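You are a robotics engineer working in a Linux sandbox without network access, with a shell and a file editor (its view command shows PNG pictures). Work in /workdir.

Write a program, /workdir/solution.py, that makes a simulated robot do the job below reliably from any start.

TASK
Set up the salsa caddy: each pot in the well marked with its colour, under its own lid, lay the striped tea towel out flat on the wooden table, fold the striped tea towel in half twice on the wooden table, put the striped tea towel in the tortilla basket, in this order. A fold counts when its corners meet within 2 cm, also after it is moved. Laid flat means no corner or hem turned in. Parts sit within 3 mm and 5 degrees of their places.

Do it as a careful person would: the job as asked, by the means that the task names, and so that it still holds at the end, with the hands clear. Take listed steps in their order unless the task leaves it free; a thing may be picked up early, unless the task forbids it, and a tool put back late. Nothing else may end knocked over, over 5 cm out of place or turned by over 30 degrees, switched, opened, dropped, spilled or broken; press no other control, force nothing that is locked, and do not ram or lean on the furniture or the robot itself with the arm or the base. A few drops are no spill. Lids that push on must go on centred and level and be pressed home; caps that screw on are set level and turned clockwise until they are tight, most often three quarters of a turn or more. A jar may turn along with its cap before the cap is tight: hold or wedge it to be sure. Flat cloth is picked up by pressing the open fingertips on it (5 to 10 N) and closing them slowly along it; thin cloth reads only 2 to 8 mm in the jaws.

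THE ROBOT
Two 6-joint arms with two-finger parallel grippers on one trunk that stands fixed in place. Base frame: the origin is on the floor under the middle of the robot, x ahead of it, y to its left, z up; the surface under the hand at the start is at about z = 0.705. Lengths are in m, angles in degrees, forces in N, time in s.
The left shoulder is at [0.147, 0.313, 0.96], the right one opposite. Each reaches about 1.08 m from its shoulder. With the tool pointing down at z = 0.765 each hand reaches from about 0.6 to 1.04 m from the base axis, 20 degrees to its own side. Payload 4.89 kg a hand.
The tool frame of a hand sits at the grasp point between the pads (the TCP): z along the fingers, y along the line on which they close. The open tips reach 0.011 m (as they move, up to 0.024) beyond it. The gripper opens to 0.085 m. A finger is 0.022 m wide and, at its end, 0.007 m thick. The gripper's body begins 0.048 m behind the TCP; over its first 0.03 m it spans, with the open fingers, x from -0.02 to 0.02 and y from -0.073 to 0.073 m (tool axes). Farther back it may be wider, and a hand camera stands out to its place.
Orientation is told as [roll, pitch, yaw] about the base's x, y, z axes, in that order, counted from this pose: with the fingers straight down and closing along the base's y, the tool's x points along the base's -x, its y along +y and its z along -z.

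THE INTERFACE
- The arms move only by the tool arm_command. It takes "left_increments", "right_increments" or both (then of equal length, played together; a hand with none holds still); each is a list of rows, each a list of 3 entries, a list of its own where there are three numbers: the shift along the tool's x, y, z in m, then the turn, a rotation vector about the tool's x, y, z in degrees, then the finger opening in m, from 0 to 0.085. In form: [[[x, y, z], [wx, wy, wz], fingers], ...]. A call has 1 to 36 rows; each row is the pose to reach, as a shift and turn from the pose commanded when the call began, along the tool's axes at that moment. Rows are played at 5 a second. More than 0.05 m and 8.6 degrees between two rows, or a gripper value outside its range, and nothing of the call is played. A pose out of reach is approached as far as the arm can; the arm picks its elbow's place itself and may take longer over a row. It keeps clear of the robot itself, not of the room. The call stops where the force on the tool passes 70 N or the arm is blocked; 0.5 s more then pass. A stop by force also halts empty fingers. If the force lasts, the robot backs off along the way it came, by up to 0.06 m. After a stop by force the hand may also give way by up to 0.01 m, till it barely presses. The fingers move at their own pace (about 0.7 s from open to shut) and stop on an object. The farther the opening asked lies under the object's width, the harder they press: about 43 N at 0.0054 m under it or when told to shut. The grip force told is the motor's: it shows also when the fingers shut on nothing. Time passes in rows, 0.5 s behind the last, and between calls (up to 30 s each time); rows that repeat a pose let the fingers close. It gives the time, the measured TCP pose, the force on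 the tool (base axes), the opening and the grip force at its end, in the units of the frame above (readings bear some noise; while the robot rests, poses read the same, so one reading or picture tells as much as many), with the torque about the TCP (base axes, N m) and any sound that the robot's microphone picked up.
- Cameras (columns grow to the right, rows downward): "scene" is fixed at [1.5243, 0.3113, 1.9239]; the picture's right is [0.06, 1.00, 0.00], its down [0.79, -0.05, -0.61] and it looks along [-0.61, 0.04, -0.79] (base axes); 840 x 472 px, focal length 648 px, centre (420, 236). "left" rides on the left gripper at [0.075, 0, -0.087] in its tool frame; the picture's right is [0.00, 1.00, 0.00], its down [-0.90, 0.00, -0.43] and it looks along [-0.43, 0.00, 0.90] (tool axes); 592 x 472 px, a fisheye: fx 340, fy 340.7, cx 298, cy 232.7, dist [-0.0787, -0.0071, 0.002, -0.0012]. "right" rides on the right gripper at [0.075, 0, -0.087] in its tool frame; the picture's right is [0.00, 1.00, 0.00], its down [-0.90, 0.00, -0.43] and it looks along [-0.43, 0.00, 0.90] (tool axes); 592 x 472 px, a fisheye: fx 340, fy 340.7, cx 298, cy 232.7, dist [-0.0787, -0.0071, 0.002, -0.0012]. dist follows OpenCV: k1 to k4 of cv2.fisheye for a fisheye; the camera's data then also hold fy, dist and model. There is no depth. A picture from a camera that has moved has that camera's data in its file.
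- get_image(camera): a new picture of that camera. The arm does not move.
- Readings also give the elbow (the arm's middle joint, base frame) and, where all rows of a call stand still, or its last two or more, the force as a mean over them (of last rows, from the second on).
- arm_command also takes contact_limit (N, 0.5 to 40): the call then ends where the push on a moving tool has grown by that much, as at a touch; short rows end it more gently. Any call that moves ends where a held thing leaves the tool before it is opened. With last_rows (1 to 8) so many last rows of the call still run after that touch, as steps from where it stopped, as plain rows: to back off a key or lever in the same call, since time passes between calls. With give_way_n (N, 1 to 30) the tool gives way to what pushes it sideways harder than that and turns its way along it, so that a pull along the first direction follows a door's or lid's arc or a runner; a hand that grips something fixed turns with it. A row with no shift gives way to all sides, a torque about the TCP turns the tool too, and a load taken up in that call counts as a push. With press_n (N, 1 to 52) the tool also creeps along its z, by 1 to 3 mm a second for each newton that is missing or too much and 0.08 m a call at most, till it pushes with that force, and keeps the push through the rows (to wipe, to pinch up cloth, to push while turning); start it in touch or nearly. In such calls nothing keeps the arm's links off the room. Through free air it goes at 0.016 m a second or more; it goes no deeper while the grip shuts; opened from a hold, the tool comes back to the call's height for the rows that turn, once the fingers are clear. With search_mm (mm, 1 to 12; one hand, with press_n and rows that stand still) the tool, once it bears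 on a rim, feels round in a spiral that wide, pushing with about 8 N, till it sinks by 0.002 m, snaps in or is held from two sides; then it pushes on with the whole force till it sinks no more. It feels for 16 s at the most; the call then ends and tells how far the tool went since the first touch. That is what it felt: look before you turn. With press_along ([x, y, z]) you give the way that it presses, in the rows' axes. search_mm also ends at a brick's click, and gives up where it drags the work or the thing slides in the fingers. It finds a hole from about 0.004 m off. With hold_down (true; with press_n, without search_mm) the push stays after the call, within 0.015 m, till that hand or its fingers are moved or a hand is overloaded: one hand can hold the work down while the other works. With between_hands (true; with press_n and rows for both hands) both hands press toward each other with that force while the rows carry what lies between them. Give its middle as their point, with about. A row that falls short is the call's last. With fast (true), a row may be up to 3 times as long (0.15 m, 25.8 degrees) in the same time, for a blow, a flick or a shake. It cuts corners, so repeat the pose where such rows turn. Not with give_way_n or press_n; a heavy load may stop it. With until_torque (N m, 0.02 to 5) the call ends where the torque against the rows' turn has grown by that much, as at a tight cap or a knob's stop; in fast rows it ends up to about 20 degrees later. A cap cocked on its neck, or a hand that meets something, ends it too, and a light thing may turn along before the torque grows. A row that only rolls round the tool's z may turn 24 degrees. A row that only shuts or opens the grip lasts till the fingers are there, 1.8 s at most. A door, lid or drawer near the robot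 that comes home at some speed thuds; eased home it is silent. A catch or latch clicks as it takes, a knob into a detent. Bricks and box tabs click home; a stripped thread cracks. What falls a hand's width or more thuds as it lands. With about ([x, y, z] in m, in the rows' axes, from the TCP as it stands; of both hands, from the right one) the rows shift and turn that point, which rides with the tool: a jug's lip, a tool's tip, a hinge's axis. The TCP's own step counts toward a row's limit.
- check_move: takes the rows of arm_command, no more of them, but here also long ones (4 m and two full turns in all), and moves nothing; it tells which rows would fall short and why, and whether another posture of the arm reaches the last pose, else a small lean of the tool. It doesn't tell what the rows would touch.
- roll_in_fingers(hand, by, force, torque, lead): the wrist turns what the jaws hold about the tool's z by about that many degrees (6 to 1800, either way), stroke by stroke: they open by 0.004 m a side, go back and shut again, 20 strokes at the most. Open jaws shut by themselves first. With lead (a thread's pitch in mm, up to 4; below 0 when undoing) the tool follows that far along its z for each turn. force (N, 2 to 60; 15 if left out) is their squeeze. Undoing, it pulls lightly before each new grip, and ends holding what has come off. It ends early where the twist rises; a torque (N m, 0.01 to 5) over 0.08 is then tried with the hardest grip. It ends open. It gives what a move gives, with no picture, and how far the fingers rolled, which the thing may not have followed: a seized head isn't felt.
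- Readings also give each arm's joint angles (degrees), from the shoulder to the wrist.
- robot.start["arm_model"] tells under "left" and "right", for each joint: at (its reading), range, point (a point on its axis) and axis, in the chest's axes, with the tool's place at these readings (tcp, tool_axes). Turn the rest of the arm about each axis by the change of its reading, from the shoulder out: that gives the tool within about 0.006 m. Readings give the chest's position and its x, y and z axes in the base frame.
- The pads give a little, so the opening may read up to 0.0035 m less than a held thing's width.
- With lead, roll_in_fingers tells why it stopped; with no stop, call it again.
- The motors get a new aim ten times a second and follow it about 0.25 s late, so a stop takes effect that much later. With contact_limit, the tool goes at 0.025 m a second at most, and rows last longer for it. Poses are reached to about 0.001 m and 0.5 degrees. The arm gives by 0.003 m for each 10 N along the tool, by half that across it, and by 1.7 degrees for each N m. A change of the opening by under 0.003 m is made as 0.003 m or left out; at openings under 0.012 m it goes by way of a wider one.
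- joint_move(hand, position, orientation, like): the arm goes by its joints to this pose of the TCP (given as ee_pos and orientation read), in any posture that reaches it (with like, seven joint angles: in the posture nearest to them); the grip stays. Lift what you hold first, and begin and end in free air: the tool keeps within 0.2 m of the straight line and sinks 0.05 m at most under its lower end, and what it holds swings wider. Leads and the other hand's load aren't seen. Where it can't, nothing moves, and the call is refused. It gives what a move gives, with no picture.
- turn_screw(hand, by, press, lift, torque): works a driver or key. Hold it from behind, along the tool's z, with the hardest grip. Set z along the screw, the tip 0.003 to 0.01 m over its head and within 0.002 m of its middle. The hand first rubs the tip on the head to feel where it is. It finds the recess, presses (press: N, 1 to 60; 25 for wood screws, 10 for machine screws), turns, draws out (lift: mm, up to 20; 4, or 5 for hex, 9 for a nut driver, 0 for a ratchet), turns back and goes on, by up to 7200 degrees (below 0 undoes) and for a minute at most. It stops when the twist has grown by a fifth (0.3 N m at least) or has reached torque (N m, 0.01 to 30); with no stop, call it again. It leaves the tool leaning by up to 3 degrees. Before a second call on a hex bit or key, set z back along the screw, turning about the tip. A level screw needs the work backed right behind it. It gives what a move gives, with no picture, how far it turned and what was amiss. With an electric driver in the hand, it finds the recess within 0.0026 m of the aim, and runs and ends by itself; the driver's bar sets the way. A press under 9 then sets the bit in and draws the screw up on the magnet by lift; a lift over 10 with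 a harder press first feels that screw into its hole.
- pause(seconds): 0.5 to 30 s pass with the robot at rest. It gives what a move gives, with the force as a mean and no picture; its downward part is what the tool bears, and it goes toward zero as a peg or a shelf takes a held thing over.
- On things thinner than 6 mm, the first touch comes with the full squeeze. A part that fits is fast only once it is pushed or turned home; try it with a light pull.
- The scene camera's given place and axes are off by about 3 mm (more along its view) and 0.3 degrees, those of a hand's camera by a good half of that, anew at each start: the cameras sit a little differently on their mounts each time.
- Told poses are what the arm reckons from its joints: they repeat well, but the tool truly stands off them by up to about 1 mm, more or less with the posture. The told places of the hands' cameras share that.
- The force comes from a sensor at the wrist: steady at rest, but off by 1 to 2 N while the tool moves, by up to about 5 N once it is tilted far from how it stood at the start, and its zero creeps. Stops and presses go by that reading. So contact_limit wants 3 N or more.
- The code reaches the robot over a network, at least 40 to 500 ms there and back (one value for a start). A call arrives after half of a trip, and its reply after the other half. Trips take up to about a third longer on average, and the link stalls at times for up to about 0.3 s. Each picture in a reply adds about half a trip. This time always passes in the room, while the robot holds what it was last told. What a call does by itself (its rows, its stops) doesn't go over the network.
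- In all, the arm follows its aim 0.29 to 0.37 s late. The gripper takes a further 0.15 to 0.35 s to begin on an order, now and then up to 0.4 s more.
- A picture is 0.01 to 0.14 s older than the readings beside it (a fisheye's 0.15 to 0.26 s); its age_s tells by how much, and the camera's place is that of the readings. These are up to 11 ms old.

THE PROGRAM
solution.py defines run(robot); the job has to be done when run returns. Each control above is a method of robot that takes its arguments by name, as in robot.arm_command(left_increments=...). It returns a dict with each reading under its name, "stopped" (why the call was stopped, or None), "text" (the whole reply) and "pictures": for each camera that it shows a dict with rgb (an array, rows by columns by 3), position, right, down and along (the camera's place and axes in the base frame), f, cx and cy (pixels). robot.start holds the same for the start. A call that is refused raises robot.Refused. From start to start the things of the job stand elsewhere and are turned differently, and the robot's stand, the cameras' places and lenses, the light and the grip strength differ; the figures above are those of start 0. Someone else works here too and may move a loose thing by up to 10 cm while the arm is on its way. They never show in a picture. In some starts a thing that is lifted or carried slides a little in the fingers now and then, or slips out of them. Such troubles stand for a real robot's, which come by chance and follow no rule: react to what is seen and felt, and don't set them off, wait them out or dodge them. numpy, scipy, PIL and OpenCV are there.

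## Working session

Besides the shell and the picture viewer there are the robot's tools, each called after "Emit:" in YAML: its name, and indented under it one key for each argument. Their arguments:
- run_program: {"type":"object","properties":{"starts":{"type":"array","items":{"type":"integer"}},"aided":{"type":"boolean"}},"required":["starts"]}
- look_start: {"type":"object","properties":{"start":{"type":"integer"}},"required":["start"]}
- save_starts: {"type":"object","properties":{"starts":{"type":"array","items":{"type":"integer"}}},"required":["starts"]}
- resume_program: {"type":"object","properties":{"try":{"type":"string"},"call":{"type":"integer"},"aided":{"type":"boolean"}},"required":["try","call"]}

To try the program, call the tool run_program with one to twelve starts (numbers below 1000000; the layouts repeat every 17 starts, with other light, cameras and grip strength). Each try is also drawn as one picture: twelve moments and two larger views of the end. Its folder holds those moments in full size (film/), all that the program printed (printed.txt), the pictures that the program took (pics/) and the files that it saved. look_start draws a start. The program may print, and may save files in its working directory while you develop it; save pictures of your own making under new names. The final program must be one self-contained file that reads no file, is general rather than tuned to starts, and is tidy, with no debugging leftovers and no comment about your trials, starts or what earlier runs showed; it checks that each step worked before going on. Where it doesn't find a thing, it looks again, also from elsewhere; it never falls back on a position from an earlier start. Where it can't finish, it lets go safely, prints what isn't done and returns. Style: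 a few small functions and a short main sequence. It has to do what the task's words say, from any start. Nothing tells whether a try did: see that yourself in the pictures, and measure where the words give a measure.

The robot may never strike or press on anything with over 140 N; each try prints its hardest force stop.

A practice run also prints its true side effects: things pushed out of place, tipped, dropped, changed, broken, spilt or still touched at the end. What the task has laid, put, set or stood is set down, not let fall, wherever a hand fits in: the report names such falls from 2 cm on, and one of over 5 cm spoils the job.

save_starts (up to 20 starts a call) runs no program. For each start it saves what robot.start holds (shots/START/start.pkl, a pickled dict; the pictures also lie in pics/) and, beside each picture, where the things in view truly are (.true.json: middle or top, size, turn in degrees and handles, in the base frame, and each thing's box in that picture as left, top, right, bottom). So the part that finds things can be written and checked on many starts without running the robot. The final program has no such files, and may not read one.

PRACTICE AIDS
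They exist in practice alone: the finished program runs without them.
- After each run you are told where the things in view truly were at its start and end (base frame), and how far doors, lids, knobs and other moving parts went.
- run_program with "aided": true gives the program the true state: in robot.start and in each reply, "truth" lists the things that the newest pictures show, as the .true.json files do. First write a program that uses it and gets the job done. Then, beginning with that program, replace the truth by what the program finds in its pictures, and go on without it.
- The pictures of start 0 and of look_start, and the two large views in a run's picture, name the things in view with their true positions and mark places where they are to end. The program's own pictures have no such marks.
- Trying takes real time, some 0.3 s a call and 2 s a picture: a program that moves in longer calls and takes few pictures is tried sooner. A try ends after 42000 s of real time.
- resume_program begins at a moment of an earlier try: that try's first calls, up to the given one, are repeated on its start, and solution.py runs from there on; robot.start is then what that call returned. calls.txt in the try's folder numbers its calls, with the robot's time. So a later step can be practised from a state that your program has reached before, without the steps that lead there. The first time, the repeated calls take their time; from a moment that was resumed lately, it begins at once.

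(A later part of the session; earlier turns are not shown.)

```bash
cd /workdir; ls; wc -l src/*.py; ls dev runs | head -150
```

```text
build.py
dev
m.py
mock.py
montage.py
pics
runs
seq.py
shots
solution.py
src
start0
t1.py
t10.py
t11.py
t12.py
t13.py
t14.py
t15.py
t16.py
t17.py
t18.py
t19.py
t2.py
t20.py
t21.py
t22.py
t23.py
t24.py
t25.py
t26.py
t27.py
t3.py
t4.py
t5.py
t6.py
t7.py
t8.py
t9.py
tr.py
v.py
viz
x.sh
z.py
zs.py
zz.py
  165 src/10_geom.py
  105 src/20_arms.py
  133 src/30_ware.py
  157 src/40_salsa.py
  215 src/50_see_towel.py
  350 src/60_towel.py
   18 src/70_main.py
 1143 total
dev:
base.py
cam.py
cfg.py
data7.py
e1.py
e10.py
e11.py
e13.py
e14.py
e2.py
e20.py
e21.py
e22.py
e23.py
e24.py
e25.py
e26.py
e27.py
e28.py
e29.py
e3.py
e30.py
e31.py
e32.py
e33.py
e34.py
e35.py
e36.py
e37.py
e38.py
e39.py
e4.py
e40.py
e6.py
e7.py
e9.py
flat.py
full.py
gaps.py
kin.py
log.py
logs.py
old50b.py
old50c.py
old60.py
old60b.py
old60c.py
old_cloth.py
par.py
reach.py
x.py

runs:
002_start0
003_start0
003_start11
003_start7
004_start0
004_start1
004_start11
004_start14
004_start16
004_start8
005_start11
006_start0
006_start1
006_start10
006_start11
006_start12
006_start13
006_start14
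006_start16
006_start2
006_start5
006_start7
006_start8
007_start0
007_start1
007_start10
007_start11
007_start13
007_start14
007_start2
007_start5
007_start7
007_start8
008_start20
008_start21
008_start22
008_start23
008_start26
008_start29
008_start32
008_start33
009_start0
009_start1
009_start11
009_start14
009_start20
009_start21
009_start23
009_start26
009_start29
009_start5
009_start7
009_start8
010_start8
011_start8
012_start8
013_start34
013_start35
013_start36
013_start37
013_start38
013_start39
013_start40
013_start41
013_start43
013_start46
013_start47
013_start49
014_start41
017_start50
017_start51
017_start52
017_start53
017_start54
017_start55
017_start56
017_start57
017_start58
017_start59
017_start60
017_start61
018_start55
019_start57
020_start39
021_start39
022_start39
023_start39
024_start39
025_start39
026_start39
027_start39
028_start39
029_start39
030_start39
031_start39
032_start39
```

```bash
cd /workdir; cat src/60_towel.py src/70_main.py
```

```text
# ---------------------------------------------------------------- handling the towel

PINCH, TOUCH = 0.04, TABLE + 0.026          # the opening for a pinch; the TCP's height with the fingertips on the table
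OTHER = {'left': 'right', 'right': 'left'}
Fold = namedtuple('Fold', 'before insets openings thickness lean rest tilt leave')
Fold.__doc__ = """The towel's size before; where and how wide the near and the far hand pinch it, the least that the near
one must then read, and how they lean apart; how far from the table's edge they set the fold down, and how tilted;
where they then go, ahead and up."""
FOLDS = (Fold(np.array([WIDE, LONG]), (0.016, 0.016), (PINCH, PINCH), 0.0004, lean=0, rest=0.245, tilt=0, leave=(0.035, 0.008)),
         Fold(np.array([LONG / 2, WIDE]), (0.031, 0.014), (0.042, 0.056), 0.0024, lean=20, rest=0.21, tilt=12, leave=(0.008, 0.048)))
PACKET = np.array([WIDE / 2, LONG / 2])


class Lost(Exception):
    """The towel is not where, or not as, it should be."""


class Towel:
    """Works on the towel in the room between the table's edge, the caddy and the basket."""

    def __init__(self, arms, caddy):
        wells = np.array(list(caddy.wells.values()))
        self.arms, self.holding, self.basket = arms, set(), None
        self.edge, self.y = wells[:, 0].mean() - 0.14, wells[:, 1].min() - 0.33

    # looking

    def aside(self, hand):
        return To(at((self.edge + 0.12, self.y + 0.42 * SIDE[hand]), 1.08), 0, OPEN)

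    def view(self, xy, z=TABLE + 0.455, yaw=0):
        self.arms.move({'left': [To(at(xy, z), yaw, OPEN)], 'right': [self.aside('right')]})
        return self.arms.picture('left')

    def room(self):
        return Grid((self.edge, self.edge + 0.36), (self.y - 0.275, self.y + 0.275), 0.002)

    def look(self):
        """The towel on the table; it is fetched there if it lies in the basket."""
        for shift in ((0, 0), (0, 0), (0.05, 0.1), (0.05, -0.1)):
            cloth = Cloth(self.view(np.add((self.edge + 0.175, self.y), shift)), self.room())
            if cloth.area > 0.008:
                return cloth
            self.fetch(self.look_in_basket())
        raise GiveUp('the towel is not to be seen')

    def look_in_basket(self):
        middle = self.basket.middle
        return Cloth(self.view(middle + (0.01, 0), TABLE + 0.3), Grid.around(middle, 0.2, 0.002), TABLE + 0.01)

    def look_closely(self):
        """The whole of the folded towel."""
        cloth = self.look()
        return Cloth(self.view(cloth.box().middle + (0.02, 0), TABLE + 0.3), self.room()).whole()

    def find_edge(self):
        for shift in (0, -0.08, 0.08):
            edge = find_table_edge(self.view((self.edge + 0.175 + shift, self.y)))
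            if edge:
                return edge + 0.004
        raise GiveUp("the table's edge is not to be seen")

    def find_basket(self):
        for shift in ((0, 0), (-0.05, 0.15), (-0.05, -0.15)):
            near = np.add((self.edge + 0.46, self.y + 0.07), shift)
            basket = find_basket(self.view(near - (0.04, 0), TABLE + 0.345), near)
            if basket:
                return basket._replace(middle=basket.middle + 0.006)
        raise GiveUp('the tortilla basket is not to be seen')

    def make_room(self):
        """Square the basket up, and ease it back a little if the towel would not fit before it."""
        self.edge, self.basket, arms = self.find_edge(), self.find_basket(), self.arms
        for _ in range(2):
            basket = self.basket
            if corners_of(basket)[:, 0].min() > self.edge + WIDE + 0.05 and abs(basket.angle) < 4:
                break
            wall = (BASKET[1] + 0.006) / 2
            grasp = at(basket.middle + wall * ray(basket.angle + 90), TABLE + 0.04)
            goal = at(basket.middle + (np.clip(self.edge + 0.495 - basket.middle[0], 0, 0.035), wall), grasp[2])
            arms.move({'left': [To(grasp + 0.1 * UP, basket.angle, 0.055), To(grasp + 0.035 * UP)]})
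            if not arms.move({'left': [To(grasp)]}, step=0.005, contact_limit=5):
                arms.move({'left': [To(opening=0.002)]})
                if 0.003 < arms.opening('left') < 0.02:
                    arms.move({'left': [To(goal, 0)]}, step=0.008)
                arms.move({'left': [To(opening=0.04)]})
            arms.move({'left': [arms.above('left', 0.08)]})
            self.basket = self.find_basket()

    # taking hold, carrying and letting go

    def holds(self, hand):
        return self.arms.opening(hand) > 0.0004

    def carry(self, ways, step=0.035):
        if self.arms.move(ways, step) or not all(map(self.holds, self.holding)):
            raise Lost

    def gather(self, spots, draw=0.0, force=6):
        """Shut the jaws on cloth at {hand: waypoint}; meanwhile the hands may draw inward, so that the inner fingers stay put."""
        arms = self.arms
        self.carry({hand: [spot._replace(position=at(spot.position, TOUCH + rise), opening=spot.opening or PINCH) for rise in (0.13, 0.04)]
                    for hand, spot in spots.items()}, 0.045)
        arms.move({hand: [arms.above(hand, -0.048)] for hand in spots}, step=0.005, contact_limit=4)
        if max(arms.position(hand)[2] for hand in spots) < TOUCH + 0.022:
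            arms.move({hand: [To(), To()] for hand in spots}, press_n=force)
            arms.move({hand: [aim._replace(position=aim.position - share * draw * SIDE[hand] * at(ray(aim.yaw + 90), 0),
                                           opening=aim.opening + share * (0.012 - aim.opening)) for share in (1 / 3, 2 / 3, 1)]
                       for hand, aim in arms.aim.items() if hand in spots}, step=0.004, press_n=force)
            arms.move({hand: [arms.above(hand, 0.003)._replace(opening=0)] for hand in spots})

    def pinch(self, spots, draw=0.0, force=6):
        """Gather cloth and lift it a little; tells whether each of the hands holds some."""
        arms = self.arms
        self.gather(spots, draw, force)
        arms.move({hand: [arms.above(hand, 0.03)] for hand in spots}, step=0.015)
        self.holding |= {hand for hand in spots if self.holds(hand) and arms.aim[hand].opening == 0}
        return self.holding >= set(spots)

    def abreast(self, span, *way, opening=None):
        """Waypoints (distance from the table's edge, height) for both hands, side by side."""
        return {hand: [To(at((max(self.edge + x, 0.31), self.y + span / 2 * side), TOUCH + rise), 0, opening) for x, rise in way]
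                for hand, side in SIDE.items()}

    def stretch(self, height, most):
        """Hold the towel up between the hands and part them till it is taut; gives the span."""
        def span():
            return np.linalg.norm(self.arms.position('left') - self.arms.position('right'))
        self.carry(self.abreast(np.clip(span() - 0.015, 0.17, most), (0.18, height)))
        self.arms.move(self.abreast(most, (0.18, height)), step=0.005, contact_limit=3)
        if not all(map(self.holds, SIDE)):
            raise Lost
        print('   SPAN', r3(span() - 0.004))
        return span() - 0.004

    def spread(self, span, way, x):
        """Draw the stretched towel down onto the table. The pinched ends land moving inward, so that no tip
        gets under them, and the opening fingers stroke them out again."""
        self.carry(self.abreast(span, *way, (x, 0.025)), 0.03)
        self.carry(self.abreast(span - 0.04, (x + np.copysign(0.02, way[-1][0] - x), 0.002)), 0.008)
        self.arms.move({hand: [To()] + out for hand, out in self.abreast(span + PINCH + 0.012, (x, 0.002), opening=PINCH).items()},
                       step=0.006, press_n=3)
        self.rise()

    def rise(self):
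        self.arms.move({hand: [self.arms.above(hand, 0.09)] for hand in self.holding})
        self.holding = set()

    def let_go(self, hands):
        arms = self.arms
        for hand in hands:
            arms.move({hand: [To(opening=PINCH), arms.above(hand, max(0.9 - arms.position(hand)[2], 0)), self.aside(hand)]})
        self.holding -= set(hands)

    def put_down(self):
        """Lay whatever is still held down in the middle of the room and let go."""
        arms = self.arms
        self.holding = set(filter(self.holds, self.holding))
        self.let_go(sorted(set(SIDE) - self.holding))
        if self.holding:
            way = ((0.1, 1.0), (0.17, TOUCH + 0.015)) if len(self.holding) == 2 else ((-0.08, 1.15), (0.17, TOUCH + 0.015))
            arms.move({hand: [To(at((self.edge + 0.16, self.y + y * SIDE[hand]), z), 0) for y, z in way] for hand in self.holding})
            arms.move({hand: [To(opening=PINCH)] for hand in self.holding})
            self.rise()

    def fetch(self, cloth):
        """Bring the towel from the basket back onto the table."""
        if cloth.area > 0.004:
            if self.pinch({'left': To(cloth.pinch_spot(self.basket.middle, [90], 0.008)[0], 0)}):
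                self.arms.move({'left': [To(at(self.basket.middle, TABLE + 0.42))]})
            self.put_down()

    # laying it out flat

    def take_tip(self, cloth, tip, hand, attempt):
        """Pinch along the stripes or across them: a slanting pinch would crease the corner into a dog-ear."""
        angles = wrap(cloth.stripes(tip.point + 0.03 * tip.inward) + np.array([0, 90]), 180, heading(tip.inward))
        yaws = sorted(wrap(angles + 90 * SIDE[hand]), key=abs)
        yaws = [wrap(yaws[0], 180) if abs(yaws[0]) > 130 else yaws[0]] + [yaw for yaw in yaws[1:] if abs(yaw) < 110]
        xy, angle = cloth.pinch_spot(tip.point + 0.033 * tip.inward, np.add(yaws, 90), 0.004 + 0.003 * attempt)
        return self.pinch({hand: To(xy, angle - 90)}, force=6 + attempt)

    def take_tail(self, holder):
        """Let the towel hang from one hand, trail its lowest corner over the table and take that with the other hand."""
        hand, side, arms = OTHER[holder], SIDE[holder], self.arms
        start, path = np.array([self.edge + 0.08, self.y - 0.13 * side]), np.array([0.17, 0.35 * side])
        self.carry({holder: [arms.above(holder, 0.15), To(at(start, TOUCH + 0.53), 0), To(), To()], hand: [self.aside(hand)]}, 0.045)
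        self.carry({holder: [To(at(start + share * path, TOUCH + rise)) for share, rise in ((0.3, 0.36), (0.75, 0.34), (1, 0.22))]}, 0.03)
        for attempt in range(3):
            self.carry({hand: [To(at(start + (0.1, 0.03 * side), TABLE + 0.32), 0, OPEN)]}, 0.045)
            cloth = Cloth(arms.picture(hand), self.room())
            tip = cloth.area > 0.003 and min(cloth.tips(), key=lambda tip: unit(path) @ tip.point + 0.01 * np.clip(tip.flaw, 1, 3))
            if not tip or np.linalg.norm(tip.point - arms.position(holder)[:2]) < 0.2:
                self.carry({holder: [To(arms.aim[holder].position + (0.02, 0.015 * side, -0.07))]})
            elif self.take_tip(cloth, tip, hand, attempt):
                return
        raise Lost

    def open_up(self, cloth, attempt):
        """Stretch the towel between opposite corners and lay it down, which brings a long hem to the top."""
        tips = sorted(cloth.tips(), key=lambda tip: np.clip(tip.flaw, 1, 2) + 3 * tip.bulk)
        tip = tips[attempt // 2 % len(tips)]
        holder = 'right' if tip.point[1] < cloth.points[:, 1].mean() else 'left'
        self.arms.move({OTHER[holder]: [self.aside(OTHER[holder])]})
        if not self.take_tip(cloth, tip, holder, attempt % 2):
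            raise Lost
        self.take_tail(holder)
        self.spread(self.stretch(0.31, 0.45), [(0.4, 0.3)], 0.07)

    def lay_by_hem(self, hem):
        """Lift the towel by the ends of a long hem and draw it onto the table again, the same face up."""
        if not self.pinch({hand: To(getattr(hem, hand), heading(hem.left - hem.right) - 90) for hand in SIDE}, draw=0.017):
            raise Lost
        high = WIDE + 0.032
        span = self.stretch(high, LONG - 0.06)
        if hem.side > 0:
            self.spread(span, [(-0.04, high), (-0.04, high - 0.14)], WIDE - 0.006)
        else:
            self.spread(span, [(WIDE + 0.142, high)], 0.048)

    def stroke_out(self, cloth, corner):
        """Push a turned-in corner outward with the closed fingertips."""
        outward = unit(np.sign(corner - cloth.box().middle)) @ [ray(cloth.box().angle), ray(cloth.box().angle + 90)]
        hand = 'left' if outward[1] > 0 else 'right'
        start, yaw = corner - 0.07 * outward, wrap(heading(outward) - 90, 180)
        self.carry({hand: [To(at(start, TOUCH + rise), yaw, 0) for rise in (0.13, 0.005)], OTHER[hand]: [self.aside(OTHER[hand])]})
        self.arms.move({hand: [To(at(corner, TOUCH + 0.003))]}, step=0.005, contact_limit=5)
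        self.arms.move({hand: [self.arms.above(hand, 0.09)]})

    def flatten(self):
        """The far hem is taken if it can be, since drawing the towel over the table's edge smooths it."""
        passes, failures = 0, 0
        for _ in range(40):
            cloth = self.look()
            whole = cloth.whole()
            print('LOOK', r3([whole.area / LONG / WIDE, whole.unevenness()], 2), r3([c.flaw for c in whole.corners()], 1), r3(whole.box().size))
            if whole.unevenness() < 1:
                return whole
            ears, hems = whole.dog_ears(), sorted(cloth.long_hems(), key=lambda hem: hem.side < 0)
            try:
                if ears and passes == 2:
                    print('DO stroke', len(ears))
                    for corner in ears:
                        self.stroke_out(whole, corner)
                    passes += 1
                elif hems and passes < 6 and failures < 2:
                    hem = hems[(failures + (passes == 4)) % len(hems)]
                    print('DO hem', hem.side)
                    self.lay_by_hem(hem)
                    passes += 1
                else:
                    print('DO open')
                    passes = 0
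                    self.open_up(cloth, failures)
                failures = 0
            except Lost:
                print('LOST')
                failures += 1
                self.put_down()
        raise GiveUp('the towel does not lie flat')

    # folding and stowing

    def fold(self, line, fold):
        """Lift the towel by both ends of its middle line, so that the halves hang together. Turn it square to the
        table's edge and draw it over that onto the table again, the fold ahead."""
        arms, (near, far) = self.arms, line
        middle, start, half = (near + far) / 2, heading(far - near), np.linalg.norm(far - near) / 2

        def hands(*poses):
            return {hand: [To(at(xy + side * half * ray(angle), TOUCH + rise), angle, None,
                              chain([0, tilt, 0], side * fold.lean * at(ray(angle + 90), 0)))
                           for xy, rise, angle, tilt in poses] for hand, side in SIDE.items()}

        openings = dict(zip(('right', 'left'), fold.openings))
        self.gather({hand: way[0]._replace(opening=openings[hand]) for hand, way in hands((middle, 0, start, 0)).items()}, force=5)
        self.holding = set(SIDE)
        print('GRIP', 1 + (fold is FOLDS[1]), arms.opening('right'), arms.opening('left'))
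        if arms.opening('right') < fold.thickness or not self.holds('left') or max(map(arms.opening, SIDE)) > 0.0075:
            arms.move({hand: [To(), To(), To(opening=openings[hand])] for hand in SIDE}, press_n=4)
            return self.rise()
        y = self.y if fold is FOLDS[0] else np.clip(self.basket.middle[1], self.y - 0.1, self.y + 0.1)
        high, back, rest = fold.before[1] / 2 + 0.035, np.array([max(self.edge - 0.05, 0.3), self.y]), self.edge + fold.rest
        self.carry(hands(*[(middle + (back - middle) * share, high, start + (90 - start) * share, 0) for share in np.linspace(0, 1, 5)],
                         (back, 0.07, 90, 0)), 0.025)
        self.carry(hands(((self.edge + 0.03, self.y), 0.03, 90, 0), ((rest - 0.025, y), 0.025, 90, fold.tilt), ((rest, y), 0.008, 90, fold.tilt)), 0.02)
        arms.move({hand: [To(opening=0.02)] for hand in SIDE})
        arms.move(hands(((rest + fold.leave[0], y), fold.leave[1], 90, fold.tilt)), step=0.012)
        self.rise()

    def stow(self, cloth):
        """Take the last fold by its faces, lift it over the basket's rim and draw the rest of the towel in behind it."""
        arms, box, basket = self.arms, cloth.box(), self.basket
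        spine, way = cloth.halving_line()[1], ray(box.angle)
        self.carry({'left': [To(at(spine, TOUCH + rise), box.angle + 90, 0.05) for rise in (0.1, 0.03)]})
        arms.move({'left': [To(at(spine, TOUCH + 0.008))]}, step=0.005, contact_limit=6)
        arms.move({'left': [To(at(spine - 0.016 * share * way, TOUCH + 0.008), opening=0.05 * (1 - share)) for share in (0.25, 0.5, 0.75, 1)]})
        if not self.holds('left'):
            self.let_go(['left'])
            return False
        self.holding, ahead = {'left'}, ray(basket.angle)

        def over(distance, rise, lean):
            position = at(basket.middle + distance * ahead, TOUCH + rise)
            return To(position, basket.angle + 90, None, max(lean, np.linalg.norm(lean_to_reach('left', position))) * at(ray(basket.angle - 90), 0))
        self.carry({'left': [over(-0.16, 0.085, 0), over(-0.07, 0.09, 0), over(0.02, 0.045, 15)]}, 0.02)
        self.carry({'left': [over(0.055, 0.03, 25), over(0.068, 0.022, 27)]}, 0.015)
        arms.move({'left': [To(opening=0.02)]})
        self.rise()
        return True

    def fold_and_check(self, cloth, fold, after):
        """Make a fold, again if the pinch failed, and check the shape that it leaves."""
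        for shift in (0, 0.003, -0.003, 0):
            line = cloth.halving_line(fold.insets)
            if fold is FOLDS[1]:
                line = np.array([cloth.onto_stripe_edge(end) for end in line])
            self.fold(line + (0, shift), fold)
            cloth = self.look_closely()
            print('FOLDED', 1 + (fold is FOLDS[1]), r3(cloth.box().size), r3(cloth.area / cloth.box().size.prod(), 2))
            if cloth.measures(after):
                return cloth
            if not cloth.measures(fold.before):
                break
        raise Lost

    def put_away(self):
        """Fold the flat towel twice and stow it; begin again from the flat towel whenever that goes wrong."""
        for _ in range(6):
            try:
                cloth = self.fold_and_check(self.flatten(), FOLDS[0], FOLDS[1].before)
                cloth = self.fold_and_check(cloth, FOLDS[1], PACKET)
                for _ in range(3):
                    self.basket = self.find_basket()
                    if self.stow(cloth):
                        break
                    cloth = self.look_closely()
                    if not cloth.measures(PACKET):
                        raise Lost
                cloth = self.look_in_basket().whole()
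                print('FOLDED', 3, r3(cloth.box().size), r3(cloth.area / cloth.box().size.prod(), 2), r3(cloth.box().middle - self.basket.middle))
                if cloth.measures(PACKET) and np.linalg.norm(cloth.box().middle - self.basket.middle) < 0.035:
                    return
                self.fetch(cloth)
            except Lost:
                print('LOST FOLD')
                self.put_down()
        raise GiveUp('the towel is not folded and in the basket')


# ---------------------------------------------------------------- the job

def run(robot):
    arms, todo = Arms(robot), ['set up the salsa caddy', 'lay out, fold and stow the tea towel']
    try:
        arms.move({'right': [To([0.45, -0.25, 1.1], 0)], 'left': [To([0.575, 0.58, 1.05], 0)]})
        salsa = Salsa(arms)
        salsa.set_up()
        todo.pop(0)
        towel = Towel(arms, salsa.caddy)
        towel.make_room()
        towel.put_away()
        print('The job is done.')
    except GiveUp as reason:
        print(f"Stopped because {reason}. Not done: {'; '.join(todo)}.")
    arms.move({hand: [arms.above(hand, max(1.05 - arms.position(hand)[2], 0))] for hand in SIDE})
```

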